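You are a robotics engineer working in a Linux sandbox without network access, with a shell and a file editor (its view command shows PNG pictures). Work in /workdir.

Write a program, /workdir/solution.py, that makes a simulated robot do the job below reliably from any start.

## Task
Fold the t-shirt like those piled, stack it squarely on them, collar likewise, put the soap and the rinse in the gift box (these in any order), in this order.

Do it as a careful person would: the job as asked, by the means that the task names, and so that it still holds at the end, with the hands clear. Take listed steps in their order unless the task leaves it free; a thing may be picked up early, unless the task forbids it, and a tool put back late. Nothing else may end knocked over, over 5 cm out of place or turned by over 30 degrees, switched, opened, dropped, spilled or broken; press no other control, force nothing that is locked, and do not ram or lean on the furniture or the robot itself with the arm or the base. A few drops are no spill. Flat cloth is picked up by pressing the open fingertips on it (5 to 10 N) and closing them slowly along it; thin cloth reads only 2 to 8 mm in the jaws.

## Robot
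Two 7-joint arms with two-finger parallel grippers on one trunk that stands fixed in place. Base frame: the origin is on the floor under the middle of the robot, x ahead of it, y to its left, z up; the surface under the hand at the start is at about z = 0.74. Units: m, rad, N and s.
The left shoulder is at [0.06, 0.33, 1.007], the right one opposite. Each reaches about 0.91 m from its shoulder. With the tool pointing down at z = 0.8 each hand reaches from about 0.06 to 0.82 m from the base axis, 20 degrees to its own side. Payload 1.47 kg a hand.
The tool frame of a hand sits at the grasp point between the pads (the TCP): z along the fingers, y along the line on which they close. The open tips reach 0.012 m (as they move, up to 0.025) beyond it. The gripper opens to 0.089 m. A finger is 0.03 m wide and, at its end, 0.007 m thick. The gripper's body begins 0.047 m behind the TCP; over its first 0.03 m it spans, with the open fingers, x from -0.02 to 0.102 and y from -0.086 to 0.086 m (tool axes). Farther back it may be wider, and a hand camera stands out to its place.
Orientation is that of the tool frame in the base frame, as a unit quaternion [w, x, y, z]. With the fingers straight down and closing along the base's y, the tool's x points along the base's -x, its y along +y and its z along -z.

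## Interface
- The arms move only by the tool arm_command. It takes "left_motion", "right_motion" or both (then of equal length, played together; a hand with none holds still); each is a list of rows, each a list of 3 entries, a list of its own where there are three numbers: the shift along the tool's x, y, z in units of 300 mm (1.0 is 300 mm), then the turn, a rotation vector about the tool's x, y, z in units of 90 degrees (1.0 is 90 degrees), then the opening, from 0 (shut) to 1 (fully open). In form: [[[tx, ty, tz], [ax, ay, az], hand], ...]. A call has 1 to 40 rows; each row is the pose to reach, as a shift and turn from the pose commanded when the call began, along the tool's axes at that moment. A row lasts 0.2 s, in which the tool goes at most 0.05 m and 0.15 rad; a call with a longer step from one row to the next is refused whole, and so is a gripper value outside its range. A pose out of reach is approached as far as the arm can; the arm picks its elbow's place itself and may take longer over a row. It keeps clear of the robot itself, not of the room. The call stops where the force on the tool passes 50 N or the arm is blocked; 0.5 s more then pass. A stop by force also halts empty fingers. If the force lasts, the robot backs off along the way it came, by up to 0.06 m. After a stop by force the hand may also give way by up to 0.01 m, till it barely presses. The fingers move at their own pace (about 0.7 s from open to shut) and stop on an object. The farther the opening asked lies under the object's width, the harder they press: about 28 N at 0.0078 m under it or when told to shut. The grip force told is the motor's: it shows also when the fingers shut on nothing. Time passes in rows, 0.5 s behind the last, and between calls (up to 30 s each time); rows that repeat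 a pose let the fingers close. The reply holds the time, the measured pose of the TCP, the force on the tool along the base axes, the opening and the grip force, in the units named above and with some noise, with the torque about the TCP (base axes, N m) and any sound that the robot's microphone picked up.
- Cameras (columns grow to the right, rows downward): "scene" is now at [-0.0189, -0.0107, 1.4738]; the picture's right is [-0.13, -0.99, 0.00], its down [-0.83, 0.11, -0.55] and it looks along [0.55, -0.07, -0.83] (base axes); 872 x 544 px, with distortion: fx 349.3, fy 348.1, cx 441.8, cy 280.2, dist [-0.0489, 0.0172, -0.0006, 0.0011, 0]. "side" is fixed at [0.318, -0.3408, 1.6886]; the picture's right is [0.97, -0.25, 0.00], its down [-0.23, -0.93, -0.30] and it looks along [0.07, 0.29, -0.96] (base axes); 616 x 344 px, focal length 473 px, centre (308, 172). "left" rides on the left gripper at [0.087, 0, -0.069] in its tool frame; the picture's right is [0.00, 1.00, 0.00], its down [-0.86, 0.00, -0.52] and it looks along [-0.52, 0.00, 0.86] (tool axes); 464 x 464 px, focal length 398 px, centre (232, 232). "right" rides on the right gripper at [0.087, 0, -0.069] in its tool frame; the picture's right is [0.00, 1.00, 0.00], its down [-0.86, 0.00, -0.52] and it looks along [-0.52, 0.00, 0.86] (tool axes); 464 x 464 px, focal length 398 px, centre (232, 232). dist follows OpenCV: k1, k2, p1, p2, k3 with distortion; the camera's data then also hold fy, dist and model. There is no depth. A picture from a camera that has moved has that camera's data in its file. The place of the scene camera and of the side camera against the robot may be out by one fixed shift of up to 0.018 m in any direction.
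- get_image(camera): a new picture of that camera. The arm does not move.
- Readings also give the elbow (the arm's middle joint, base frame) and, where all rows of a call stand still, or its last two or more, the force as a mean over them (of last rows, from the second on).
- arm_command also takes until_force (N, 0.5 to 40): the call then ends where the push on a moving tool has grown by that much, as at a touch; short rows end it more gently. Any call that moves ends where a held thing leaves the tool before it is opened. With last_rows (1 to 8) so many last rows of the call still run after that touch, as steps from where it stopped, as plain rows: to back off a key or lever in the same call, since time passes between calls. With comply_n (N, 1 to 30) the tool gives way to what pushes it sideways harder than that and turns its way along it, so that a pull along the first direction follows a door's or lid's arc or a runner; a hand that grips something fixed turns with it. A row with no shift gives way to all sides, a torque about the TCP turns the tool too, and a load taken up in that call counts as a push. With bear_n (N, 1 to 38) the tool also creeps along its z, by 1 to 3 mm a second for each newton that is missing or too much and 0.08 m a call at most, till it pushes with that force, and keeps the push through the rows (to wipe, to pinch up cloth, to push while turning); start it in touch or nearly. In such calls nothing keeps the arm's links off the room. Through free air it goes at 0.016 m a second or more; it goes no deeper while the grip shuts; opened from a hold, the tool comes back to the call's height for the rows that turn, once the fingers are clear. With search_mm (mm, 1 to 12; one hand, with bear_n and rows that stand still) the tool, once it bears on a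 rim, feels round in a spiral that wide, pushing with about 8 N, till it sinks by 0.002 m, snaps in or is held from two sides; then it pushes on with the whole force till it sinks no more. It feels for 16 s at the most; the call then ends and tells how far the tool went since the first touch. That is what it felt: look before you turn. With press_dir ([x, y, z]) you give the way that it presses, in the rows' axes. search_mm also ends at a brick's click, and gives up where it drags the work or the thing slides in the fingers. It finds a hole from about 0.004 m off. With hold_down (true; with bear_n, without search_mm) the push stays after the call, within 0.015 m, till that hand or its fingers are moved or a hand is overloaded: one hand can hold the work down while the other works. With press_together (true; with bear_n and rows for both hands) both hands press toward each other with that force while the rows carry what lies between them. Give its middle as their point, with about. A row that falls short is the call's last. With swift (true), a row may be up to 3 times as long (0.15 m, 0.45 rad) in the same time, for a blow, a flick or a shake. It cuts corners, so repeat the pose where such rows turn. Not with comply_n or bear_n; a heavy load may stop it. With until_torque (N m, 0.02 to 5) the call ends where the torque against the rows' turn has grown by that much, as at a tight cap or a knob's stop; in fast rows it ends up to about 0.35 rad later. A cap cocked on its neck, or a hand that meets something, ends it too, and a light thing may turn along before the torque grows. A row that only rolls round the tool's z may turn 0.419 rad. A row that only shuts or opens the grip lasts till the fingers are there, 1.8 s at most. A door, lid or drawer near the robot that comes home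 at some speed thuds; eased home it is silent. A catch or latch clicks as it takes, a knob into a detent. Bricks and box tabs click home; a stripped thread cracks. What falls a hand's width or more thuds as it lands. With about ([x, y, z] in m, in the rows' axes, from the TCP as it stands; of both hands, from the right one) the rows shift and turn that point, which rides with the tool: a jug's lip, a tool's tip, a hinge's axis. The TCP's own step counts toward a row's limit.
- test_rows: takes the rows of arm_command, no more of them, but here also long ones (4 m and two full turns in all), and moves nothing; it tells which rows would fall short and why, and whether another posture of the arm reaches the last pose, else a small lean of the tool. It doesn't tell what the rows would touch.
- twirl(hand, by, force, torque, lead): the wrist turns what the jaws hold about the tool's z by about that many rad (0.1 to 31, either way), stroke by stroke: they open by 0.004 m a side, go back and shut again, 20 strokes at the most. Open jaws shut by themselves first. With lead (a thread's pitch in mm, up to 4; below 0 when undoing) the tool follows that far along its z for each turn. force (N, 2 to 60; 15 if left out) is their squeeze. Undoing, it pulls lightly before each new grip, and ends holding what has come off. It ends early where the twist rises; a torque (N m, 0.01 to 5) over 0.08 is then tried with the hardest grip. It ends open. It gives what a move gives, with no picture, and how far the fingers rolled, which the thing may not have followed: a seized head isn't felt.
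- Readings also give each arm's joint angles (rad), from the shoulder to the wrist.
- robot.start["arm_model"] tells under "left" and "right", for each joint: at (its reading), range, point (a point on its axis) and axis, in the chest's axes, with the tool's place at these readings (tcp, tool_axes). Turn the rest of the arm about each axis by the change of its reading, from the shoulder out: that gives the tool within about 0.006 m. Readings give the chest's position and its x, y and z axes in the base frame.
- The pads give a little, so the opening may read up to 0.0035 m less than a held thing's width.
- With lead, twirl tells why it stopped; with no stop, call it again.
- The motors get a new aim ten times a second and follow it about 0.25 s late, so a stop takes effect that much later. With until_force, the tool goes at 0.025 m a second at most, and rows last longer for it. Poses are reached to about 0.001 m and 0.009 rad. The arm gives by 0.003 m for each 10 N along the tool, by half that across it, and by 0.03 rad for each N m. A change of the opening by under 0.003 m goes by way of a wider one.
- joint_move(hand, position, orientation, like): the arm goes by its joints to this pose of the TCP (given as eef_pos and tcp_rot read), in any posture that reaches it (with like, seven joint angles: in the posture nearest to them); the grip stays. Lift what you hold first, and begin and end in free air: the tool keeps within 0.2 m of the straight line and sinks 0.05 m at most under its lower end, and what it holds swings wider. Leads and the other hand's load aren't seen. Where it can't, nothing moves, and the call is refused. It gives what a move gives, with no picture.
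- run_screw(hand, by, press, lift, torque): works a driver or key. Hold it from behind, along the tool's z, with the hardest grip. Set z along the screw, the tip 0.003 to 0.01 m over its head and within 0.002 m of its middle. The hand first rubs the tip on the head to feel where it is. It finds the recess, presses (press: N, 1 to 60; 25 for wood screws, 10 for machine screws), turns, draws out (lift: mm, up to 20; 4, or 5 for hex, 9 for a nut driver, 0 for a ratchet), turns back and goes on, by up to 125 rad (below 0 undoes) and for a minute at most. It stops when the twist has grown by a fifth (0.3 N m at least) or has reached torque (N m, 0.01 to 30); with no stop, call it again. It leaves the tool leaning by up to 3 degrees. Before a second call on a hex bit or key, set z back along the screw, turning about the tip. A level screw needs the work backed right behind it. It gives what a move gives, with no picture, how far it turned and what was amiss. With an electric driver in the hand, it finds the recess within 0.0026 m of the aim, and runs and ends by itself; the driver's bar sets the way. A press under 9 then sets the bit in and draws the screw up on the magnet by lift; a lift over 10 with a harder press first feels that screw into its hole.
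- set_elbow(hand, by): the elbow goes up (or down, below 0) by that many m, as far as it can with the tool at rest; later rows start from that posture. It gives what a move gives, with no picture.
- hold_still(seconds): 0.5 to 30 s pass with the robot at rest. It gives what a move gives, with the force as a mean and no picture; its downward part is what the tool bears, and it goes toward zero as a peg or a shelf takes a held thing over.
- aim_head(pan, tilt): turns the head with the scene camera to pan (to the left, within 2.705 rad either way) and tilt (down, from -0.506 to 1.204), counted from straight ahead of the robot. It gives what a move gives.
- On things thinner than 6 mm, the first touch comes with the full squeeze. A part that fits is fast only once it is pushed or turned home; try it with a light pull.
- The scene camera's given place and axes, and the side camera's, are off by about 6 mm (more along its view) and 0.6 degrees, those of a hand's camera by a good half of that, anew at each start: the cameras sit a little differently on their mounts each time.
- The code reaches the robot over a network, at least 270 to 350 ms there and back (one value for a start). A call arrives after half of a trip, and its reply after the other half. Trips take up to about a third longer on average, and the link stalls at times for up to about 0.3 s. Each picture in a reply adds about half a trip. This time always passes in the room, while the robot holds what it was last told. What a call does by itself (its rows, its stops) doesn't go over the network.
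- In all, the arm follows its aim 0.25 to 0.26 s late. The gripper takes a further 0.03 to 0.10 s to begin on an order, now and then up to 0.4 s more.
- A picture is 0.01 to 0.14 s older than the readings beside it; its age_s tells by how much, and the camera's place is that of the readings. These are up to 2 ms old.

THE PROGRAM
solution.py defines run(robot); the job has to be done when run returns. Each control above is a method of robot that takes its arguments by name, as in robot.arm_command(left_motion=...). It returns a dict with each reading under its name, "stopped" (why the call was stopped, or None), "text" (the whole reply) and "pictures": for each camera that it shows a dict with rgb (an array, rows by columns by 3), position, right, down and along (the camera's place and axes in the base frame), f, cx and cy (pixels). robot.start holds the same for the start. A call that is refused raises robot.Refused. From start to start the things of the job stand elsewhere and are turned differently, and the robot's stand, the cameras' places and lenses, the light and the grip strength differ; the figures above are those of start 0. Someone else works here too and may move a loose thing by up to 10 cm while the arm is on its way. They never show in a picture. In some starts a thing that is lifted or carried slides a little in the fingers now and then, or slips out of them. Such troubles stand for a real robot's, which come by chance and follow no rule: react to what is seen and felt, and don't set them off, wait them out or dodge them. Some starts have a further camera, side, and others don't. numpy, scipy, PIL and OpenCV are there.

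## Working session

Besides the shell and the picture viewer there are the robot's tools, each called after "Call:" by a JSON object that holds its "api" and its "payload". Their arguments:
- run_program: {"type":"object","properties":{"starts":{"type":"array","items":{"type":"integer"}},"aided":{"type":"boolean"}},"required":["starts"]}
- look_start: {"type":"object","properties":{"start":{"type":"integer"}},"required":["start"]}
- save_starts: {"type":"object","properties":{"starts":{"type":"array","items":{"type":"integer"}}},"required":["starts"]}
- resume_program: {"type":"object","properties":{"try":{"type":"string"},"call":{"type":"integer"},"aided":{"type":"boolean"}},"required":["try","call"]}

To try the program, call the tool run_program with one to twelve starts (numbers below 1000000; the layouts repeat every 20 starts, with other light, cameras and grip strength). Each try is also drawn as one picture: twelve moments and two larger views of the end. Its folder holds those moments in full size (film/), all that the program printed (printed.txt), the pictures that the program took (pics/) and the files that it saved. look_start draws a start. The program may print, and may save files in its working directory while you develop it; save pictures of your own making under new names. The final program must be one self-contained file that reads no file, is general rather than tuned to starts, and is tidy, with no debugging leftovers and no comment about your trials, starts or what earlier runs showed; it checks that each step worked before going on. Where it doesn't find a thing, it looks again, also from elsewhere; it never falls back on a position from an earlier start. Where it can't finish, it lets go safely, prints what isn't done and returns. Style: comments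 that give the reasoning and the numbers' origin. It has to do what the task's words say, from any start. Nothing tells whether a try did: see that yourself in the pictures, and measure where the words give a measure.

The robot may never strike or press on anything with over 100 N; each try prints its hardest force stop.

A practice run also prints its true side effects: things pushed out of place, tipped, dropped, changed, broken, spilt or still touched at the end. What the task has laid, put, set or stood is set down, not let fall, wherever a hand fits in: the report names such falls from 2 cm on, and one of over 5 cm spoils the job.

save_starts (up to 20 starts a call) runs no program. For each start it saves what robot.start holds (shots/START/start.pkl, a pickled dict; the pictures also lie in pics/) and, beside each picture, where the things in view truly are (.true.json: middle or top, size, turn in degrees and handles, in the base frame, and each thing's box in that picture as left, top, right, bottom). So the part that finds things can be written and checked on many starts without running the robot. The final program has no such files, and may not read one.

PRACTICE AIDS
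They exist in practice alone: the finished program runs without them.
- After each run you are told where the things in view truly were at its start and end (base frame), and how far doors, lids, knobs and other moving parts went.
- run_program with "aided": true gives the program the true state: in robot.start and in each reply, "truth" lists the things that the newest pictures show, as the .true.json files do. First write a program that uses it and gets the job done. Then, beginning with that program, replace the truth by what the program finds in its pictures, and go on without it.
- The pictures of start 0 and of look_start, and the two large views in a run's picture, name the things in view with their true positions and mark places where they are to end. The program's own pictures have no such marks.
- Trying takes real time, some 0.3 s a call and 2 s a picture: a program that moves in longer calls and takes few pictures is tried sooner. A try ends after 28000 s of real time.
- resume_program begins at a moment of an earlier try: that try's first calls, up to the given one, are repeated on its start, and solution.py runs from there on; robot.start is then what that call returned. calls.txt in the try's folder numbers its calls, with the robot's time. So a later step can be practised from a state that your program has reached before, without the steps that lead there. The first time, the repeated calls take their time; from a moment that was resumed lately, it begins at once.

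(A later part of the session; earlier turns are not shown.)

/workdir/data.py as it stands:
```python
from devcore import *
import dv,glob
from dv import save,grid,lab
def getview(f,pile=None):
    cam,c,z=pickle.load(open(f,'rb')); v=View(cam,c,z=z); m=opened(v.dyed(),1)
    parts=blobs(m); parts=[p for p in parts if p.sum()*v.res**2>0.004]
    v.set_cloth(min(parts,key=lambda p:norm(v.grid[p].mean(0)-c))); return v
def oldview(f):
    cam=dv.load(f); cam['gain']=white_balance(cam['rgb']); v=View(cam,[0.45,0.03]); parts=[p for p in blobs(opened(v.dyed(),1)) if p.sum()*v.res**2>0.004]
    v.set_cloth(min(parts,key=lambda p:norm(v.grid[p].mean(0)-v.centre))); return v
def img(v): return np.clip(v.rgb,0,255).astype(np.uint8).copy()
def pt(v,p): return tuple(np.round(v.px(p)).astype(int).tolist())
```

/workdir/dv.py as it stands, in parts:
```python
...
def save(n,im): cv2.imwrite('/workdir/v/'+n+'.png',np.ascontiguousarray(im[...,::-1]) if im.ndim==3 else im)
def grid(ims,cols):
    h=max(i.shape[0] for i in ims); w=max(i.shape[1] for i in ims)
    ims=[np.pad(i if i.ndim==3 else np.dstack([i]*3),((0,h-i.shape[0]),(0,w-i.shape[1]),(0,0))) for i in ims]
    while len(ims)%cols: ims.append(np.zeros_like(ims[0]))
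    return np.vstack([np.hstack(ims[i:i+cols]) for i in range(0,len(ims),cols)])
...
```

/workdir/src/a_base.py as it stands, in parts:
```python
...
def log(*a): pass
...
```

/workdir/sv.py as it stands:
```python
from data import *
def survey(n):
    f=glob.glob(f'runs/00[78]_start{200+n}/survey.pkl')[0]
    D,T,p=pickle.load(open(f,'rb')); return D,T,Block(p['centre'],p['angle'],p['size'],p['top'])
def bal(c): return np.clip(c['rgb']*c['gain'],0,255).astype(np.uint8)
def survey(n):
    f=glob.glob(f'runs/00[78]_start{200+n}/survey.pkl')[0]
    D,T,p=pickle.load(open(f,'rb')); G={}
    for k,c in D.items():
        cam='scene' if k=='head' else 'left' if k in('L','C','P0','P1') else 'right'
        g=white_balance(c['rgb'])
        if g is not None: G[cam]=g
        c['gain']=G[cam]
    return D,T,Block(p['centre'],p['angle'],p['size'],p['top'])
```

Call:
{"api": "run_program", "payload": {"starts": [220,221,222,224,226,228,229,231,232,234,236,237], "aided": true}}

```text
start 220: the program ran to its end; ended at 157 s after 85 calls; force stops 0; side effects: none; picture: runs/009_start220/film.png
truly, at the start (base frame, m): tie-dyed t-shirt middle [0.455, 0.016, 0.772], its own corners (two of the hem, then the upper outer ends) [[0.534, 0.02, 0.741], [0.462, 0.012, 0.741], [0.406, 0.114, 0.741], [0.51, -0.061, 0.741]], the middle of its top edge [0.371, 0.038, 0.745], 21% lying open; soap middle [0.541, -0.335, 0.761], turned -105.0 degrees; gift box top [0.348, -0.294, 0.753], turned -93.0 degrees; rinse middle [0.579, -0.168, 0.758], turned 179.0 degrees; bandana middle [0.586, -0.46, 0.765], its own corners [[0.565, -0.48, 0.741], [0.492, -0.407, 0.747], [0.572, -0.509, 0.765], [0.708, -0.466, 0.741]], 17% lying open; gift board middle [0.418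, -0.297, 0.744], turned -93.0 degrees; gift box middle [0.348, -0.294, 0.766], turned -93.0 degrees
truly, at the end (base frame, m): tie-dyed t-shirt middle [0.455, 0.016, 0.772], its own corners (two of the hem, then the upper outer ends) [[0.534, 0.02, 0.741], [0.462, 0.012, 0.741], [0.406, 0.114, 0.741], [0.51, -0.061, 0.741]], the middle of its top edge [0.371, 0.038, 0.745], 21% lying open; soap middle [0.314, -0.307, 0.765], turned -93.0 degrees; gift box top [0.349, -0.293, 0.753], turned -93.0 degrees; rinse middle [0.383, -0.299, 0.771], turned 177.0 degrees; folded stock shirt middle [0.422, 0.398, 0.801], turned -114.0 degrees; folded stock shirt middle [0.419, 0.393, 0.78], turned -113.0 degrees; folded stock shirt middle [0.428, 0.397, 0.759], turned -115.0 degrees; bandana middle [0.586, -0.46, 0.765], its own corners [[0.565, -0.48, 0.741], [0.492, -0.407, 0.747], [0.572, -0.509, 0.765], [0.708, -0.466, 0.741]], 17% lying open; market board middle [0.426, 0.395, 0.744], turned -114.0 degrees; gift board middle [0.418, -0.297, 0.744], turned -93.0 degrees; gift box middle [0.349, -0.293, 0.766], turned -93.0 degrees

start 221: the program ran to its end; ended at 135 s after 80 calls; force stops 0; side effects: none; picture: runs/009_start221/film.png
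truly, at the start (base frame, m): tie-dyed t-shirt middle [0.511, 0.084, 0.772], its own corners (two of the hem, then the upper outer ends) [[0.432, 0.08, 0.741], [0.504, 0.088, 0.741], [0.56, -0.014, 0.741], [0.456, 0.161, 0.741]], the middle of its top edge [0.595, 0.062, 0.745], 20% lying open; soap middle [0.6, -0.248, 0.761], turned -6.0 degrees; gift box top [0.428, -0.24, 0.753], turned -91.0 degrees; rinse middle [0.615, -0.181, 0.785], turned 94.0 degrees; gift box middle [0.428, -0.24, 0.766], turned -91.0 degrees; gift board middle [0.498, -0.242, 0.744], turned -91.0 degrees; folded stock shirt middle [0.484, 0.439, 0.801], turned -64.0 degrees; folded stock shirt middle [0.485, 0.433, 0.78], turned -63.0 degrees; folded stock shirt middle [0.492, 0.438, 0.759], turned -66.0 degrees; market board middle [0.488, 0.44, 0.744], turned -64.0 degrees; bandana middle [0.636, -0.41, 0.765], its own corners [[0.615, -0.43, 0.741], [0.542, -0.357, 0.747], [0.622, -0.459, 0.765], [0.758, -0.416, 0.741]], 17% lying open
truly, at the end (base frame, m): tie-dyed t-shirt middle [0.511, 0.084, 0.772], its own corners (two of the hem, then the upper outer ends) [[0.432, 0.08, 0.741], [0.504, 0.088, 0.741], [0.56, -0.014, 0.741], [0.456, 0.161, 0.741]], the middle of its top edge [0.595, 0.062, 0.745], 20% lying open; soap middle [0.402, -0.255, 0.765], turned -91.0 degrees; gift box top [0.428, -0.24, 0.753], turned -91.0 degrees; rinse middle [0.467, -0.234, 0.789], turned 93.0 degrees; folded stock shirt middle [0.484, 0.439, 0.801], turned -64.0 degrees; folded stock shirt middle [0.485, 0.433, 0.78], turned -63.0 degrees; folded stock shirt middle [0.492, 0.438, 0.759], turned -66.0 degrees; market board middle [0.488, 0.44, 0.744], turned -64.0 degrees; bandana middle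 [0.636, -0.41, 0.765], its own corners [[0.615, -0.43, 0.741], [0.542, -0.357, 0.747], [0.622, -0.459, 0.765], [0.758, -0.416, 0.741]], 17% lying open; gift box middle [0.428, -0.24, 0.766], turned -91.0 degrees; gift board middle [0.498, -0.242, 0.744], turned -91.0 degrees

start 222: the program ran to its end; ended at 105 s after 65 calls; force stops 0; side effects: none; picture: runs/009_start222/film.png
truly, at the start (base frame, m): tie-dyed t-shirt middle [0.555, -0.084, 0.772], its own corners (two of the hem, then the upper outer ends) [[0.634, -0.079, 0.741], [0.562, -0.088, 0.741], [0.506, 0.014, 0.741], [0.61, -0.161, 0.741]], the middle of its top edge [0.471, -0.062, 0.745], 21% lying open; soap middle [0.632, -0.292, 0.758], turned 132.0 degrees; gift box top [0.431, -0.393, 0.753], turned -89.0 degrees; rinse middle [0.666, -0.431, 0.785], turned -140.0 degrees; gift box middle [0.431, -0.393, 0.766], turned -89.0 degrees; gift board middle [0.501, -0.392, 0.744], turned -89.0 degrees; folded stock shirt middle [0.525, 0.205, 0.801], turned -87.0 degrees; bandana middle [0.686, -0.56, 0.765], its own corners [[0.665, -0.58, 0.741], [0.592, -0.507, 0.747], [0.672, -0.609, 0.765], [0.809, -0.566, 0.741]], 17% lying open; folded stock shirt middle [0.524, 0.199, 0.78], turned -86.0 degrees; folded stock shirt middle [0.536, 0.206, 0.759], turned -89.0 degrees; market board middle [0.529, 0.204, 0.744], turned -87.0 degrees
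truly, at the end (base frame, m): tie-dyed t-shirt middle [0.555, -0.084, 0.772], its own corners (two of the hem, then the upper outer ends) [[0.634, -0.079, 0.741], [0.562, -0.088, 0.741], [0.506, 0.014, 0.741], [0.61, -0.161, 0.741]], the middle of its top edge [0.471, -0.062, 0.745], 21% lying open; soap middle [0.402, -0.411, 0.765], turned 90.0 degrees; gift box top [0.432, -0.393, 0.753], turned -89.0 degrees; rinse middle [0.47, -0.384, 0.789], turned -140.0 degrees; gift box middle [0.432, -0.393, 0.766], turned -89.0 degrees; gift board middle [0.501, -0.392, 0.744], turned -89.0 degrees; folded stock shirt middle [0.525, 0.205, 0.801], turned -87.0 degrees; folded stock shirt middle [0.524, 0.199, 0.78], turned -86.0 degrees; folded stock shirt middle [0.536, 0.206, 0.759], turned -89.0 degrees; bandana middle [0.686, -0.56, 0.765], its own corners [[0.665, -0.58, 0.741], [0.592, -0.507, 0.747], [0.672, -0.609, 0.765], [0.809, -0.566, 0.741]], 17% lying open; market board middle [0.529, 0.204, 0.744], turned -87.0 degrees

start 224: the program ran to its end; ended at 162 s after 89 calls; force stops 0; side effects: none; picture: runs/009_start224/film.png
truly, at the start (base frame, m): tie-dyed t-shirt middle [0.461, 0.034, 0.772], its own corners (two of the hem, then the upper outer ends) [[0.382, 0.03, 0.741], [0.454, 0.038, 0.741], [0.51, -0.064, 0.741], [0.406, 0.111, 0.741]], the middle of its top edge [0.545, 0.012, 0.745], 20% lying open; soap middle [0.454, -0.135, 0.752], turned 34.0 degrees; gift box top [0.355, -0.31, 0.753], turned -88.0 degrees; rinse middle [0.472, -0.336, 0.785], turned -168.0 degrees; gift box middle [0.355, -0.31, 0.766], turned -88.0 degrees; gift board middle [0.425, -0.308, 0.744], turned -88.0 degrees; bandana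 middle [0.586, -0.46, 0.765], its own corners [[0.565, -0.48, 0.741], [0.492, -0.407, 0.747], [0.572, -0.509, 0.765], [0.708, -0.466, 0.741]], 17% lying open; folded stock shirt middle [0.421, 0.338, 0.801], turned -68.0 degrees; folded stock shirt middle [0.422, 0.332, 0.78], turned -67.0 degrees
truly, at the end (base frame, m): tie-dyed t-shirt middle [0.461, 0.034, 0.772], its own corners (two of the hem, then the upper outer ends) [[0.382, 0.03, 0.741], [0.454, 0.038, 0.741], [0.51, -0.064, 0.741], [0.406, 0.111, 0.741]], the middle of its top edge [0.545, 0.012, 0.745], 20% lying open; soap middle [0.389, -0.292, 0.765], turned 92.0 degrees; gift box top [0.355, -0.31, 0.753], turned -88.0 degrees; rinse middle [0.321, -0.317, 0.789], turned -167.0 degrees; folded stock shirt middle [0.421, 0.338, 0.801], turned -68.0 degrees; folded stock shirt middle [0.422, 0.332, 0.78], turned -67.0 degrees; bandana middle [0.586, -0.46, 0.765], its own corners [[0.565, -0.48, 0.741], [0.492, -0.407, 0.747], [0.572, -0.509, 0.765], [0.708, -0.466, 0.741]], 17% lying open; folded stock shirt middle [0.43, 0.339, 0.759], turned -70.0 degrees; market board middle [0.425, 0.338, 0.744], turned -68.0 degrees; gift board middle [0.425, -0.308, 0.744], turned -88.0 degrees; gift box middle [0.355, -0.31, 0.766], turned -88.0 degrees

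start 226: the program ran to its end; ended at 162 s after 95 calls; force stops 0; side effects: none; picture: runs/009_start226/film.png
truly, at the start (base frame, m): tie-dyed t-shirt middle [0.455, 0.016, 0.772], its own corners (two of the hem, then the upper outer ends) [[0.534, 0.021, 0.741], [0.462, 0.012, 0.741], [0.406, 0.114, 0.741], [0.51, -0.061, 0.741]], the middle of its top edge [0.371, 0.038, 0.745], 21% lying open; soap middle [0.596, -0.292, 0.759], turned -88.0 degrees; gift box top [0.348, -0.273, 0.753], turned -88.0 degrees; rinse middle [0.564, -0.217, 0.785], turned -61.0 degrees; gift box middle [0.348, -0.273, 0.766], turned -88.0 degrees; gift board middle [0.418, -0.271, 0.744], turned -88.0 degrees; bandana middle [0.586, -0.46, 0.765], its own corners [[0.565, -0.48, 0.741], [0.492, -0.407, 0.747], [0.572, -0.509, 0.765], [0.708, -0.466, 0.741]], 17% lying open
truly, at the end (base frame, m): tie-dyed t-shirt middle [0.455, 0.016, 0.772], its own corners (two of the hem, then the upper outer ends) [[0.534, 0.021, 0.741], [0.462, 0.012, 0.741], [0.406, 0.114, 0.741], [0.51, -0.061, 0.741]], the middle of its top edge [0.371, 0.038, 0.745], 21% lying open; soap middle [0.38, -0.258, 0.765], turned -88.0 degrees; gift box top [0.349, -0.273, 0.753], turned -88.0 degrees; rinse middle [0.312, -0.27, 0.789], turned -33.0 degrees; folded stock shirt middle [0.423, 0.417, 0.801], turned -109.0 degrees; folded stock shirt middle [0.42, 0.411, 0.78], turned -107.0 degrees; bandana middle [0.586, -0.46, 0.765], its own corners [[0.565, -0.48, 0.741], [0.492, -0.407, 0.747], [0.572, -0.509, 0.765], [0.708, -0.466, 0.741]], 17% lying open; folded stock shirt middle [0.43, 0.413, 0.759], turned -110.0 degrees; market board middle [0.427, 0.414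, 0.744], turned -109.0 degrees; gift board middle [0.418, -0.271, 0.744], turned -88.0 degrees; gift box middle [0.349, -0.273, 0.766], turned -88.0 degrees

start 228: the program ran to its end; ended at 144 s after 82 calls; force stops 0; side effects: none; picture: runs/009_start228/film.png
truly, at the start (base frame, m): tie-dyed t-shirt middle [0.455, -0.034, 0.772], its own corners (two of the hem, then the upper outer ends) [[0.534, -0.03, 0.741], [0.462, -0.038, 0.741], [0.406, 0.064, 0.741], [0.51, -0.111, 0.741]], the middle of its top edge [0.371, -0.012, 0.745], 21% lying open; soap middle [0.586, -0.302, 0.758], turned -127.0 degrees; gift box top [0.332, -0.334, 0.753], turned -92.0 degrees; rinse middle [0.398, -0.469, 0.758], turned 174.0 degrees; gift box middle [0.332, -0.334, 0.766], turned -92.0 degrees; gift board middle [0.402, -0.337, 0.744], turned -92.0 degrees; bandana middle [0.586, -0.51, 0.765], its own corners [[0.565, -0.53, 0.741], [0.492, -0.457, 0.747], [0.572, -0.559, 0.765], [0.708, -0.516, 0.741]], 17% lying open
truly, at the end (base frame, m): tie-dyed t-shirt middle [0.455, -0.034, 0.772], its own corners (two of the hem, then the upper outer ends) [[0.534, -0.03, 0.741], [0.462, -0.038, 0.741], [0.406, 0.064, 0.741], [0.51, -0.111, 0.741]], the middle of its top edge [0.371, -0.012, 0.745], 21% lying open; soap middle [0.293, -0.352, 0.765], turned -91.0 degrees; gift box top [0.332, -0.334, 0.753], turned -92.0 degrees; rinse middle [0.363, -0.328, 0.771], turned -3.0 degrees; folded stock shirt middle [0.437, 0.366, 0.801], turned -115.0 degrees; folded stock shirt middle [0.434, 0.361, 0.78], turned -114.0 degrees; folded stock shirt middle [0.443, 0.366, 0.759], turned -116.0 degrees; bandana middle [0.586, -0.51,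 0.765], its own corners [[0.565, -0.53, 0.741], [0.492, -0.457, 0.747], [0.572, -0.559, 0.765], [0.708, -0.516, 0.741]], 17% lying open; market board middle [0.441, 0.363, 0.744], turned -115.0 degrees; gift board middle [0.402, -0.337, 0.744], turned -92.0 degrees; gift box middle [0.332, -0.334, 0.766], turned -92.0 degrees

start 229: the program ran to its end; ended at 115 s after 65 calls; force stops 0; side effects: none; picture: runs/009_start229/film.png
truly, at the start (base frame, m): tie-dyed t-shirt middle [0.561, -0.066, 0.772], its own corners (two of the hem, then the upper outer ends) [[0.482, -0.07, 0.741], [0.554, -0.062, 0.741], [0.61, -0.164, 0.741], [0.506, 0.011, 0.741]], the middle of its top edge [0.645, -0.088, 0.745], 20% lying open; soap middle [0.696, -0.449, 0.758], turned 87.0 degrees; gift box top [0.446, -0.399, 0.753], turned -93.0 degrees; rinse middle [0.599, -0.464, 0.785], turned -41.0 degrees; folded stock shirt middle [0.506, 0.214, 0.801], turned -106.0 degrees; folded stock shirt middle [0.503, 0.208, 0.78], turned -105.0 degrees; folded stock shirt middle [0.513, 0.209, 0.759], turned -108.0 degrees; gift box middle [0.446, -0.399, 0.766], turned -93.0 degrees; market board middle [0.509, 0.211, 0.744], turned -106.0 degrees; gift board middle [0.516, -0.403, 0.744], turned -93.0 degrees; bandana middle [0.686, -0.56, 0.765], its own corners [[0.665, -0.58, 0.741], [0.592, -0.507, 0.747], [0.672, -0.609, 0.765], [0.809, -0.566, 0.741]], 17% lying open
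truly, at the end (base frame, m): tie-dyed t-shirt middle [0.561, -0.066, 0.772], its own corners (two of the hem, then the upper outer ends) [[0.482, -0.07, 0.741], [0.554, -0.062, 0.741], [0.61, -0.164, 0.741], [0.506, 0.011, 0.741]], the middle of its top edge [0.645, -0.088, 0.745], 20% lying open; soap middle [0.417, -0.407, 0.765], turned 87.0 degrees; gift box top [0.447, -0.399, 0.753], turned -93.0 degrees; rinse middle [0.48, -0.39, 0.789], turned 45.0 degrees; gift box middle [0.447, -0.399, 0.766], turned -93.0 degrees; gift board middle [0.516, -0.403, 0.744], turned -93.0 degrees; folded stock shirt middle [0.506, 0.214, 0.801], turned -106.0 degrees; folded stock shirt middle [0.503, 0.208, 0.78], turned -105.0 degrees; folded stock shirt middle [0.513, 0.209, 0.759], turned -108.0 degrees; bandana middle [0.686, -0.56, 0.765], its own corners [[0.665, -0.58, 0.741], [0.592, -0.507, 0.747], [0.672, -0.609, 0.765], [0.809, -0.566, 0.741]], 17% lying open; market board middle [0.509, 0.211, 0.744], turned -106.0 degrees

start 231: the program ran to its end; ended at 151 s after 93 calls; force stops 0; side effects: none; picture: runs/009_start231/film.png
truly, at the start (base frame, m): tie-dyed t-shirt middle [0.461, 0.084, 0.772], its own corners (two of the hem, then the upper outer ends) [[0.382, 0.08, 0.741], [0.454, 0.088, 0.741], [0.51, -0.014, 0.741], [0.406, 0.161, 0.741]], the middle of its top edge [0.545, 0.062, 0.745], 20% lying open; soap middle [0.471, -0.241, 0.761], turned -74.0 degrees; gift box top [0.476, -0.123, 0.75], turned -80.0 degrees; rinse middle [0.705, -0.3, 0.776], turned -85.0 degrees; gift box middle [0.476, -0.122, 0.763], turned -80.0 degrees; folded stock shirt middle [0.401, 0.429, 0.801], turned -107.0 degrees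; folded stock shirt middle [0.399, 0.424, 0.78], turned -106.0 degrees; folded stock shirt middle [0.408, 0.424, 0.759], turned -108.0 degrees; market board middle [0.405, 0.427, 0.744], turned -107.0 degrees
truly, at the end (base frame, m): tie-dyed t-shirt middle [0.461, 0.084, 0.772], its own corners (two of the hem, then the upper outer ends) [[0.382, 0.08, 0.741], [0.454, 0.088, 0.741], [0.51, -0.014, 0.741], [0.406, 0.161, 0.741]], the middle of its top edge [0.545, 0.062, 0.745], 20% lying open; soap middle [0.505, -0.1, 0.76], turned -80.0 degrees; gift box top [0.476, -0.123, 0.75], turned -80.0 degrees; rinse middle [0.443, -0.132, 0.787], turned -51.0 degrees; folded stock shirt middle [0.401, 0.429, 0.801], turned -107.0 degrees; folded stock shirt middle [0.399, 0.424, 0.78], turned -106.0 degrees; bandana middle [0.586, -0.41, 0.765], its own corners [[0.565, -0.43, 0.741], [0.492, -0.357, 0.747], [0.572, -0.459, 0.765], [0.708, -0.416, 0.741]], 17% lying open; folded stock shirt middle [0.408, 0.424, 0.759], turned -108.0 degrees; market board middle [0.405, 0.427, 0.744], turned -107.0 degrees; gift board middle [0.403, -0.243, 0.744], turned -92.0 degrees; gift box middle [0.476, -0.122, 0.763], turned -80.0 degrees

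start 232: the program ran to its end; ended at 151 s after 80 calls; force stops 0; side effects: none; picture: runs/009_start232/film.png
truly, at the start (base frame, m): tie-dyed t-shirt middle [0.505, 0.016, 0.772], its own corners (two of the hem, then the upper outer ends) [[0.584, 0.021, 0.741], [0.512, 0.012, 0.741], [0.456, 0.114, 0.741], [0.56, -0.061, 0.741]], the middle of its top edge [0.421, 0.038, 0.745], 21% lying open; soap middle [0.537, -0.272, 0.761], turned 150.0 degrees; gift box top [0.398, -0.283, 0.753], turned -90.0 degrees; rinse middle [0.689, -0.236, 0.758], turned 89.0 degrees; gift box middle [0.398, -0.283, 0.766], turned -90.0 degrees; gift board middle [0.468, -0.283, 0.744], turned -90.0 degrees
truly, at the end (base frame, m): tie-dyed t-shirt middle [0.505, 0.016, 0.772], its own corners (two of the hem, then the upper outer ends) [[0.584, 0.021, 0.741], [0.512, 0.012, 0.741], [0.456, 0.114, 0.741], [0.56, -0.061, 0.741]], the middle of its top edge [0.421, 0.038, 0.745], 21% lying open; soap middle [0.412, -0.379, 0.771], turned 168.0 degrees; gift box top [0.398, -0.283, 0.753], turned -90.0 degrees; rinse middle [0.41, -0.415, 0.758], turned 88.0 degrees; folded stock shirt middle [0.419, 0.395, 0.801], turned -95.0 degrees; folded stock shirt middle [0.417, 0.389, 0.78], turned -94.0 degrees; folded stock shirt middle [0.427, 0.388, 0.759], turned -97.0 degrees; market board middle [0.423, 0.393, 0.744], turned -95.0 degrees; bandana middle [0.636, -0.46, 0.765], its own corners [[0.615, -0.48, 0.741], [0.542, -0.407, 0.747], [0.622, -0.509, 0.765], [0.758, -0.466, 0.741]], 17% lying open; gift board middle [0.468, -0.283, 0.744], turned -90.0 degrees; gift box middle [0.398, -0.283, 0.766], turned -90.0 degrees
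Stopped: the soap is not to be seen. Not done: look over the table and make room; put the soap in the gift box; put the rinse in the gift box.

start 234: the program ran to its end; ended at 122 s after 71 calls; force stops 0; side effects: none; picture: runs/009_start234/film.png
truly, at the start (base frame, m): tie-dyed t-shirt middle [0.555, -0.084, 0.772], its own corners (two of the hem, then the upper outer ends) [[0.634, -0.079, 0.741], [0.562, -0.088, 0.741], [0.506, 0.014, 0.741], [0.61, -0.161, 0.741]], the middle of its top edge [0.471, -0.062, 0.745], 21% lying open; soap middle [0.682, -0.353, 0.761], turned 8.0 degrees; gift box top [0.524, -0.321, 0.753], turned -179.0 degrees; rinse middle [0.65, -0.227, 0.776], turned 119.0 degrees; gift board middle [0.518, -0.383, 0.744], turned -90.0 degrees; gift box middle [0.524, -0.321, 0.766], turned -179.0 degrees; folded stock shirt middle [0.522, 0.219, 0.801], turned -97.0 degrees; folded stock shirt middle [0.52, 0.213, 0.78], turned -95.0 degrees; folded stock shirt middle [0.53, 0.211, 0.759], turned -98.0 degrees; bandana middle [0.686, -0.56, 0.765], its own corners [[0.665, -0.58, 0.741], [0.592, -0.507, 0.747], [0.672, -0.609, 0.765], [0.809, -0.566, 0.741]], 17% lying open; market board middle [0.526, 0.217, 0.744], turned -97.0 degrees
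truly, at the end (base frame, m): tie-dyed t-shirt middle [0.555, -0.084, 0.772], its own corners (two of the hem, then the upper outer ends) [[0.634, -0.079, 0.741], [0.562, -0.088, 0.741], [0.506, 0.014, 0.741], [0.61, -0.161, 0.741]], the middle of its top edge [0.471, -0.062, 0.745], 21% lying open; soap middle [0.519, -0.252, 0.759], turned -180.0 degrees; gift box top [0.522, -0.294, 0.751], turned -180.0 degrees; rinse middle [0.528, -0.311, 0.789], turned 28.0 degrees; gift board middle [0.518, -0.383, 0.744], turned -90.0 degrees; gift box middle [0.522, -0.293, 0.765], turned -180.0 degrees; folded stock shirt middle [0.522, 0.219, 0.801], turned -97.0 degrees; folded stock shirt middle [0.52, 0.213, 0.78], turned -95.0 degrees; folded stock shirt middle [0.53, 0.211, 0.759], turned -98.0 degrees; market board middle [0.526, 0.217, 0.744], turned -97.0 degrees; bandana middle [0.686, -0.56, 0.765], its own corners [[0.665, -0.58, 0.741], [0.592, -0.507, 0.747], [0.672, -0.609, 0.765], [0.809, -0.566, 0.741]], 17% lying open

start 236: the program ran to its end; ended at 148 s after 82 calls; force stops 0; side effects: none; picture: runs/009_start236/film.png
truly, at the start (base frame, m): tie-dyed t-shirt middle [0.611, -0.016, 0.772], its own corners (two of the hem, then the upper outer ends) [[0.532, -0.02, 0.741], [0.604, -0.012, 0.741], [0.66, -0.114, 0.741], [0.556, 0.061, 0.741]], the middle of its top edge [0.695, -0.038, 0.745], 20% lying open; soap middle [0.711, -0.371, 0.761], turned 47.0 degrees; gift box top [0.519, -0.339, 0.753], turned -89.0 degrees; rinse middle [0.698, -0.204, 0.758], turned -178.0 degrees; gift box middle [0.519, -0.339, 0.766], turned -89.0 degrees; gift board middle [0.589, -0.337, 0.744], turned -89.0 degrees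; bandana middle [0.736, -0.51, 0.765], its own corners [[0.715, -0.53, 0.741], [0.642, -0.457, 0.747], [0.722, -0.559, 0.765], [0.859, -0.516, 0.741]], 17% lying open; folded stock shirt middle [0.551, 0.356, 0.801], turned -72.0 degrees; folded stock shirt middle [0.552, 0.351, 0.78], turned -71.0 degrees; folded stock shirt middle [0.561, 0.361, 0.759], turned -74.0 degrees; market board middle [0.556, 0.357, 0.744], turned -73.0 degrees
truly, at the end (base frame, m): tie-dyed t-shirt middle [0.611, -0.016, 0.772], its own corners (two of the hem, then the upper outer ends) [[0.532, -0.02, 0.741], [0.604, -0.012, 0.741], [0.66, -0.114, 0.741], [0.556, 0.061, 0.741]], the middle of its top edge [0.695, -0.038, 0.745], 20% lying open; soap middle [0.55, -0.327, 0.765], turned 92.0 degrees; gift box top [0.516, -0.339, 0.753], turned -89.0 degrees; rinse middle [0.478, -0.34, 0.771], turned 1.0 degrees; folded stock shirt middle [0.551, 0.356, 0.801], turned -72.0 degrees; folded stock shirt middle [0.552, 0.351, 0.78], turned -71.0 degrees; folded stock shirt middle [0.561, 0.361, 0.759], turned -74.0 degrees; gift box middle [0.516, -0.339, 0.766], turned -89.0 degrees; market board middle [0.556, 0.357, 0.744], turned -73.0 degrees; gift board middle [0.589, -0.337, 0.744], turned -89.0 degrees; bandana middle [0.736, -0.51, 0.765], its own corners [[0.715, -0.53, 0.741], [0.642, -0.457, 0.747], [0.722, -0.559, 0.765], [0.859, -0.516, 0.741]], 17% lying open

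start 237: the program ran to its end; ended at 369 s after 162 calls; force stops 0; side effects: none; picture: runs/009_start237/film.png
truly, at the start (base frame, m): tie-dyed t-shirt middle [0.455, -0.034, 0.772], its own corners (two of the hem, then the upper outer ends) [[0.534, -0.03, 0.741], [0.462, -0.038, 0.741], [0.406, 0.064, 0.741], [0.51, -0.111, 0.741]], the middle of its top edge [0.371, -0.012, 0.745], 21% lying open; soap middle [0.599, -0.345, 0.757], turned 177.0 degrees; gift box top [0.348, -0.333, 0.753], turned -90.0 degrees; rinse middle [0.484, -0.271, 0.785], turned -179.0 degrees; folded stock shirt middle [0.441, 0.287, 0.801], turned -62.0 degrees; gift box middle [0.348, -0.333, 0.766], turned -90.0 degrees; bandana middle [0.586, -0.51, 0.765], its own corners [[0.565, -0.53, 0.741], [0.492, -0.457, 0.747], [0.572, -0.559, 0.765], [0.708, -0.516, 0.741]], 17% lying open; folded stock shirt middle [0.443, 0.281, 0.78], turned -61.0 degrees; gift board middle [0.418, -0.333, 0.744], turned -90.0 degrees; folded stock shirt middle [0.449, 0.286, 0.759], turned -63.0 degrees; market board middle [0.446, 0.288, 0.744], turned -62.0 degrees
truly, at the end (base frame, m): tie-dyed t-shirt middle [0.455, -0.034, 0.772], its own corners (two of the hem, then the upper outer ends) [[0.534, -0.03, 0.741], [0.462, -0.038, 0.741], [0.406, 0.064, 0.741], [0.51, -0.111, 0.741]], the middle of its top edge [0.371, -0.012, 0.745], 21% lying open; soap middle [0.442, -0.46, 0.752], turned 180.0 degrees; gift box top [0.348, -0.333, 0.753], turned -90.0 degrees; rinse middle [0.352, -0.465, 0.776], turned -179.0 degrees; folded stock shirt middle [0.441, 0.287, 0.801], turned -62.0 degrees; bandana middle [0.586, -0.51, 0.765], its own corners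 [[0.565, -0.53, 0.741], [0.492, -0.457, 0.747], [0.572, -0.559, 0.765], [0.708, -0.516, 0.741]], 17% lying open; folded stock shirt middle [0.443, 0.281, 0.78], turned -61.0 degrees; folded stock shirt middle [0.449, 0.286, 0.759], turned -63.0 degrees; gift board middle [0.418, -0.333, 0.744], turned -90.0 degrees; market board middle [0.446, 0.288, 0.744], turned -62.0 degrees; gift box middle [0.348, -0.333, 0.766], turned -90.0 degrees
Stopped: the soap would not go into the gift box. Not done: put the soap in the gift box; put the rinse in the gift box.
```

```bash
cd /workdir; cat > lg.sh <<'E'
grep -vE "\] look|^view|\] over|\] travel" /workdir/runs/$1/log.txt | sed 's/np.float64//g; s/array//g; s/, /,/g; s/ e=[0-9.]*//g; s/l=\[-*0.0,-*0.0\] //g; s/l:\[0.5,0.42,1.0\][^r]*r:/r:/; s/r:\[0.5,-0.42,1.0\].*//; s/^c=[0-9.-]*\[ *[0-9]*s /[/' | grep -v "^   >" | cut -c1-${2:-200}
E
sh lg.sh 009_start232 150 | head -50; echo; sh lg.sh 009_start234 150 | tail -32; echo;  sh lg.sh 009_start237 150 | sed -n 28,62p; grep -h "box stays" runs/009*/log.txt | tr '\n' ' '
```

```text
pile Block([0.4155,0.3956],-4.4,[0.232,0.199],0.799) [Pose([0.3588,0.4028],353.8,-1,misfit 0.058),Pose([0.3588,0.4013],353.5,-1,misfit 0.052)]
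located soap Block([0.537,-0.272],58.4,[0.062,0.04],0.770)
located rinse Block([0.6825,-0.2355],0.0,[0.088,0.036],0.785)
located gift box Block([0.399,-0.283],180.0,[0.148,0.124],0.784)
survey 0.252 {'pile': Block([0.4155,0.3956],-4.4,[0.232,0.199],0.799),'soap': Block([0.537,-0.272],58.4,[0.062,0.04],0.770),'rinse': Block([0.6825,-0.
located rinse Block([0.6821,-0.2356],177.9,[0.088,0.036],0.785)
[t=48.4] rinse  r:[0.682,-0.236,0.793] y=3.10 g=0.0577 F=[-0.5,0.5,-0.3]
[t=51.8] rinse  r:[0.682,-0.236,0.752] y=3.10 g=0.0577 F=[0.8,0.4,-0.4]
[t=54.7] rinse STOP r:[0.682,-0.236,0.737] y=3.11 g=0.0577 F=[-0.5,0.6,0.8]
[t=55.8] rinse  r:[0.682,-0.236,0.744] y=3.11 g=0.0577 F=[-0.1,0.5,0.3]
[t=57.8] rinse  r:[0.682,-0.236,0.744] y=3.11 g=0.0350 F=[-0.6,-0.7,0.2]
[t=62.2] carry  r:[0.403,-0.415,0.806] y=3.11 g=0.0350 F=[-1.1,0.4,-0.1]
[t=67.8] rinse STOP SHORT r:[0.403,-0.415,0.744] y=3.11 g=0.0350 F=[0.6,-0.1,0.0]
[t=69.0] rinse  r:[0.403,-0.415,0.744] y=3.11 g=0.0462 F=[-0.7,0.2,-0.4]
[t=70.9] rinse  r:[0.403,-0.415,0.88] y=3.11 g=0.0460 F=[0.1,-0.6,-0.4]
located rinse Block([0.4035,-0.4144],177.5,[0.088,0.036],0.785)
located soap Block([0.537,-0.272],58.4,[0.062,0.04],0.770)
[t=81.1] soap  r:[0.537,-0.272,0.778] y=4.16 g=0.0614 F=[0.0,-0.4,-0.1]
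[t=83.1] soap  r:[0.537,-0.272,0.752] y=4.16 g=0.0614 F=[-0.3,0.0,-0.7]
[t=85.2] soap STOP SHORT r:[0.536,-0.272,0.745] y=4.16 g=0.0614 F=[0.2,0.4,0.5]
[t=86.2] soap  r:[0.536,-0.272,0.753] y=4.16 g=0.0614 F=[-0.1,0.5,0.1]
[t=88.2] soap  r:[0.536,-0.272,0.753] y=4.16 g=0.0400 F=[0.1,-0.1,0.2]
[t=91.8] carry STOP SHORT r:[0.374,-0.401,0.808] y=4.16 g=0.0001 F=[0.8,0.0,1.1]
[t=93.2] soap  r:[0.374,-0.401,0.808] y=4.16 g=0.0502 F=[-0.6,0.0,1.0]
[t=94.7] soap  r:[0.374,-0.401,0.88] y=4.16 g=0.0502 F=[-0.3,-0.2,-0.1]

pile Block([0.5207,0.2184],-4.4,[0.232,0.199],0.813) [Pose([0.4642,0.2233],353.7,-1,misfit 0.038),Pose([0.4641,0.226],353.5,-1,misfit 0.036)]
located soap Block([0.682,-0.35],99.7,[0.062,0.04],0.770)
located rinse Block([0.6506,-0.2231],0.0,[0.036,0.036],0.822)
located gift box Block([0.5243,-0.318],91.3,[0.15,0.126],0.784)
survey 0.302 {'pile': Block([0.5207,0.2184],-4.4,[0.232,0.199],0.813),'soap': Block([0.682,-0.35],99.7,[0.062,0.04],0.770),'rinse': Block([0.6506,-0.2
located gift box Block([0.5238,-0.318],91.1,[0.151,0.125],0.784)
located soap Block([0.682,-0.35],99.7,[0.062,0.04],0.770)
[t=54.3] soap  r:[0.682,-0.35,0.778] y=1.74 g=0.0621 F=[0.2,0.4,0.1]
[t=56.4] soap  r:[0.682,-0.35,0.752] y=1.74 g=0.0621 F=[0.3,-0.3,0.9]
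[t=58.6] soap STOP SHORT r:[0.683,-0.35,0.745] y=1.74 g=0.0621 F=[0.5,-0.1,0.4]
[t=59.6] soap  r:[0.683,-0.35,0.753] y=1.74 g=0.0621 F=[0.1,0.4,0.2]
[t=61.6] soap  r:[0.683,-0.35,0.753] y=1.74 g=0.0397 F=[-0.1,0.2,0.0]
[t=67.9] carry  r:[0.507,-0.286,0.806] y=4.73 g=0.0397 F=[-1.2,-1.0,-0.3]
box stays 2071 1.0
[t=72.8] soap STOP SHORT r:[0.506,-0.285,0.757] y=4.74 g=0.0397 F=[-0.3,0.1,-0.4]
[t=74.1] soap  r:[0.506,-0.285,0.757] y=4.74 g=0.0499 F=[-0.1,0.0,0.2]
[t=75.9] soap  r:[0.506,-0.285,0.88] y=4.74 g=0.0499 F=[0.0,0.0,-0.6]
located gift box Block([0.5258,-0.31],90.0,[0.148,0.128],0.784)
located soap Block([0.5162,-0.2673],89.4,[0.062,0.04],0.770)
located gift box Block([0.5258,-0.309],90.0,[0.146,0.128],0.784)
located rinse Block([0.6506,-0.2236],0.0,[0.036,0.036],0.822)
[t=97.3] rinse  r:[0.651,-0.224,0.83] y=3.14 g=0.0576 F=[-0.6,0.8,-0.1]
[t=100.7] rinse  r:[0.651,-0.224,0.768] y=3.14 g=0.0576 F=[0.6,0.1,0.2]
[t=102.6] rinse  r:[0.651,-0.224,0.768] y=3.14 g=0.0358 F=[-0.3,0.3,0.7]
[t=107.0] carry  r:[0.532,-0.339,0.83] y=1.57 g=0.0358 F=[0.0,-0.5,-0.6]
box stays 2492 1.0
[t=112.1] rinse STOP SHORT r:[0.532,-0.339,0.782] y=1.58 g=0.0358 F=[-0.3,-0.4,1.2]
[t=113.3] rinse  r:[0.532,-0.339,0.782] y=1.58 g=0.0456 F=[0.1,0.2,-0.3]
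[t=115.0] rinse  r:[0.532,-0.339,0.88] y=1.58 g=0.0456 F=[0.1,-0.6,-0.3]
located gift box Block([0.5228,-0.296],90.0,[0.146,0.126],0.784)
located rinse Block([0.5277,-0.3093],0.0,[0.036,0.036],0.822)

[t=108.0] soap  r:[0.439,-0.458,0.778] y=1.56 l=[-0.01,-0.48] g=0.0624 F=[0.9,0.7,0.6]
[t=110.1] soap  r:[0.439,-0.458,0.752] y=1.56 l=[-0.01,-0.48] g=0.0624 F=[-0.9,0.4,0.2]
[t=112.5] soap STOP r:[0.439,-0.458,0.743] y=1.56 l=[-0.0,-0.48] g=0.0624 F=[-0.4,0.4,0.6]
[t=113.5] soap  r:[0.439,-0.458,0.752] y=1.56 l=[-0.0,-0.48] g=0.0624 F=[0.3,0.7,-0.4]
[t=115.0] soap  r:[0.439,-0.458,0.752] y=1.56 l=[-0.0,-0.48] g=0.0399 F=[-0.4,0.2,-0.2]
[t=120.0] carry  SHORT r:[0.348,-0.373,0.845] y=2.76 l=[0.44,-0.18] g=0.0399 F=[-0.1,0.2,-0.2]
[t=124.0] carry  r:[0.439,-0.458,0.844] y=1.56 l=[-0.01,-0.47] g=0.0399 F=[-0.1,-0.2,-0.9]
[t=131.5] soap STOP SHORT r:[0.439,-0.459,0.751] y=1.56 l=[-0.0,-0.48] g=0.0399 F=[-1.2,1.2,0.9]
[t=132.8] soap  r:[0.439,-0.459,0.751] y=1.56 l=[-0.0,-0.48] g=0.0500 F=[-0.5,0.1,0.3]
[t=134.7] soap  r:[0.439,-0.459,0.88] y=1.56 l=[-0.0,-0.48] g=0.0500 F=[0.7,-0.1,0.3]
located gift box Block([0.348,-0.332],180.0,[0.144,0.122],0.784)
located soap Block([0.439,-0.459],89.4,[0.062,0.04],0.770)
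[t=146.3] soap  r:[0.439,-0.459,0.778] y=1.56 l=[-0.01,-0.48] g=0.0625 F=[-0.2,-0.5,0.5]
[t=148.4] soap  r:[0.439,-0.459,0.752] y=1.56 l=[-0.01,-0.48] g=0.0625 F=[0.5,0.3,-0.1]
[t=150.7] soap STOP r:[0.44,-0.458,0.744] y=1.56 l=[-0.0,-0.48] g=0.0625 F=[0.1,0.3,0.7]
[t=151.8] soap  r:[0.44,-0.458,0.752] y=1.56 l=[-0.0,-0.48] g=0.0625 F=[1.2,-0.1,-0.7]
[t=153.7] soap  r:[0.44,-0.458,0.752] y=1.56 l=[-0.0,-0.48] g=0.0396 F=[0.6,-0.3,-0.1]
[t=159.8] carry  SHORT r:[0.336,-0.36,0.844] y=2.94 l=[0.46,-0.09] g=0.0396 F=[1.2,-0.3,-0.5]
[t=163.9] carry  r:[0.439,-0.459,0.844] y=1.56 l=[-0.0,-0.46] g=0.0396 F=[-0.3,-0.4,-0.5]
[t=171.4] soap STOP SHORT r:[0.439,-0.459,0.751] y=1.56 l=[-0.0,-0.46] g=0.0396 F=[-0.7,-0.4,1.7]
[t=172.7] soap  r:[0.439,-0.459,0.751] y=1.56 l=[-0.0,-0.46] g=0.0499 F=[-0.3,-0.2,0.4]
[t=174.6] soap  r:[0.439,-0.459,0.88] y=1.56 l=[-0.0,-0.46] g=0.0499 F=[0.3,0.0,0.0]
located gift box Block([0.348,-0.332],180.0,[0.144,0.12],0.784)
located soap Block([0.439,-0.46],89.4,[0.062,0.04],0.770)
[t=192.3] soap  r:[0.439,-0.46,0.778] y=1.56 l=[-0.01,-0.48] g=0.0623 F=[-0.2,-0.5,-0.1]
[t=194.4] soap  r:[0.439,-0.46,0.752] y=1.56 l=[-0.01,-0.48] g=0.0623 F=[-0.7,-0.3,-0.1]
[t=196.6] soap STOP r:[0.44,-0.461,0.744] y=1.56 l=[-0.0,-0.48] g=0.0623 F=[0.1,0.5,0.8]
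[t=197.8] soap  r:[0.44,-0.461,0.752] y=1.56 l=[-0.0,-0.48] g=0.0623 F=[0.1,0.4,-0.5]
[t=199.8] soap  r:[0.44,-0.461,0.752] y=1.56 l=[-0.0,-0.48] g=0.0400 F=[1.2,-0.6,0.1]
[t=207.0] carry  SHORT r:[0.338,-0.363,0.844] y=2.90 l=[0.46,-0.12] g=0.0400 F=[0.9,0.2,-0.6]
[t=211.1] carry  r:[0.439,-0.46,0.844] y=1.56 l=[-0.01,-0.48] g=0.0400 F=[-0.9,-1.0,-0.4]
[t=218.4] soap STOP SHORT r:[0.44,-0.458,0.751] y=1.57 l=[-0.0,-0.48] g=0.0400 F=[-0.1,0.3,0.2]
[t=219.7] soap  r:[0.44,-0.458,0.751] y=1.57 l=[-0.0,-0.48] g=0.0499 F=[0.4,0.1,1.3]
[t=221.7] soap  r:[0.44,-0.458,0.88] y=1.57 l=[-0.0,-0.48] g=0.0499 F=[-0.1,-0.1,0.2]
located gift box Block([0.348,-0.332],180.0,[0.144,0.12],0.784)
box stays 2476 1.0 box stays 1910 1.0 box stays 2375 1.0 box stays 1938 1.0 box stays 2490 1.0 box stays 2135 1.0 box stays 1992 1.0 box stays 2733 1.0 box stays 1889 1.0 box stays 2860 1.0 box stays 2689 1.0 box stays 2150 1.0 box stays 3033 1.0 box stays 2680 0.9652985074626865 box stays 1881 1.0 box stays 2528 1.0 box stays 2071 1.0 box stays 2492 1.0 box stays 1653 1.0 box stays 1848 1.0 
```

```bash
cd /workdir; ls runs/009_start232/pics | grep png | tr '\n' ' '; ls runs/009_start234/pics | grep png | tr '\n' ' '; grep -A3 "carry STOP" runs/009_start232/log.txt | cut -c1-250; python - <<'E'
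from sv import *
fs=sorted(glob.glob('runs/009_start232/pics/*.png'))[-11:-7]+sorted(glob.glob('runs/009_start234/pics/*.png'))[-8:]
save('a',grid([lab(cv2.resize(cv2.imread(f)[...,::-1],(400,400)),f[13:]) for f in fs],4))
E
```

```text
000_left.png 000_right.png 000_scene.png 000_side.png 006_scene.png 008_left.png 011_left.png 013_left.png 017_right.png 020_right.png 022_right.png 025_right.png 027_right.png 030_right.png 032_right.png 035_right.png 037_right.png 051_right.png 054_right.png 056_right.png 069_right.png 072_right.png 075_right.png 077_right.png 080_right.png 084_left.png 086_left.png 090_right.png 093_right.png 095_right.png 100_left.png 000_left.png 000_right.png 000_scene.png 000_side.png 006_scene.png 008_left.png 010_left.png 013_left.png 017_right.png 020_right.png 022_right.png 025_right.png 027_right.png 030_right.png 032_right.png 034_right.png 037_right.png 040_right.png 050_right.png 056_right.png 059_right.png 061_right.png 064_right.png 066_right.png 071_right.png 078_right.png 084_right.png 087_right.png 089_right.png c=0.51[   77s t=91.8] carry STOP SHORT l:[0.5, 0.42, 1.0] y=3.14 l=[0.0, 0.0] g=0.0887 F=[1.3, 0.1, 1.0] e=0.00 r:[0.374, -0.401, 0.808] y=4.16 l=[0.0, 0.0] g=0.0001 F=[0.8, 0.0, 1.1] e=0.01
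   > stopped in row 14 (right hand): the held thing left the tool; the commanded pose is now the measured one
c=0.53[   78s t=93.2] soap  l:[0.5, 0.42, 1.0] y=3.14 l=[0.0, 0.0] g=0.0887 F=[-0.2, 0.2, 0.1] e=0.00 r:[0.374, -0.401, 0.808] y=4.16 l=[0.0, 0.0] g=0.0502 F=[-0.6, 0.0, 1.0] e=0.02
c=0.53[   79s t=94.7] soap  l:[0.5, 0.42, 1.0] y=3.14 l=[0.0, 0.0] g=0.0887 F=[0.5, 0.0, -0.4] e=0.00 r:[0.374, -0.401, 0.88] y=4.16 l=[0.0, 0.0] g=0.0502 F=[-0.3, -0.2, -0.1] e=0.02
```

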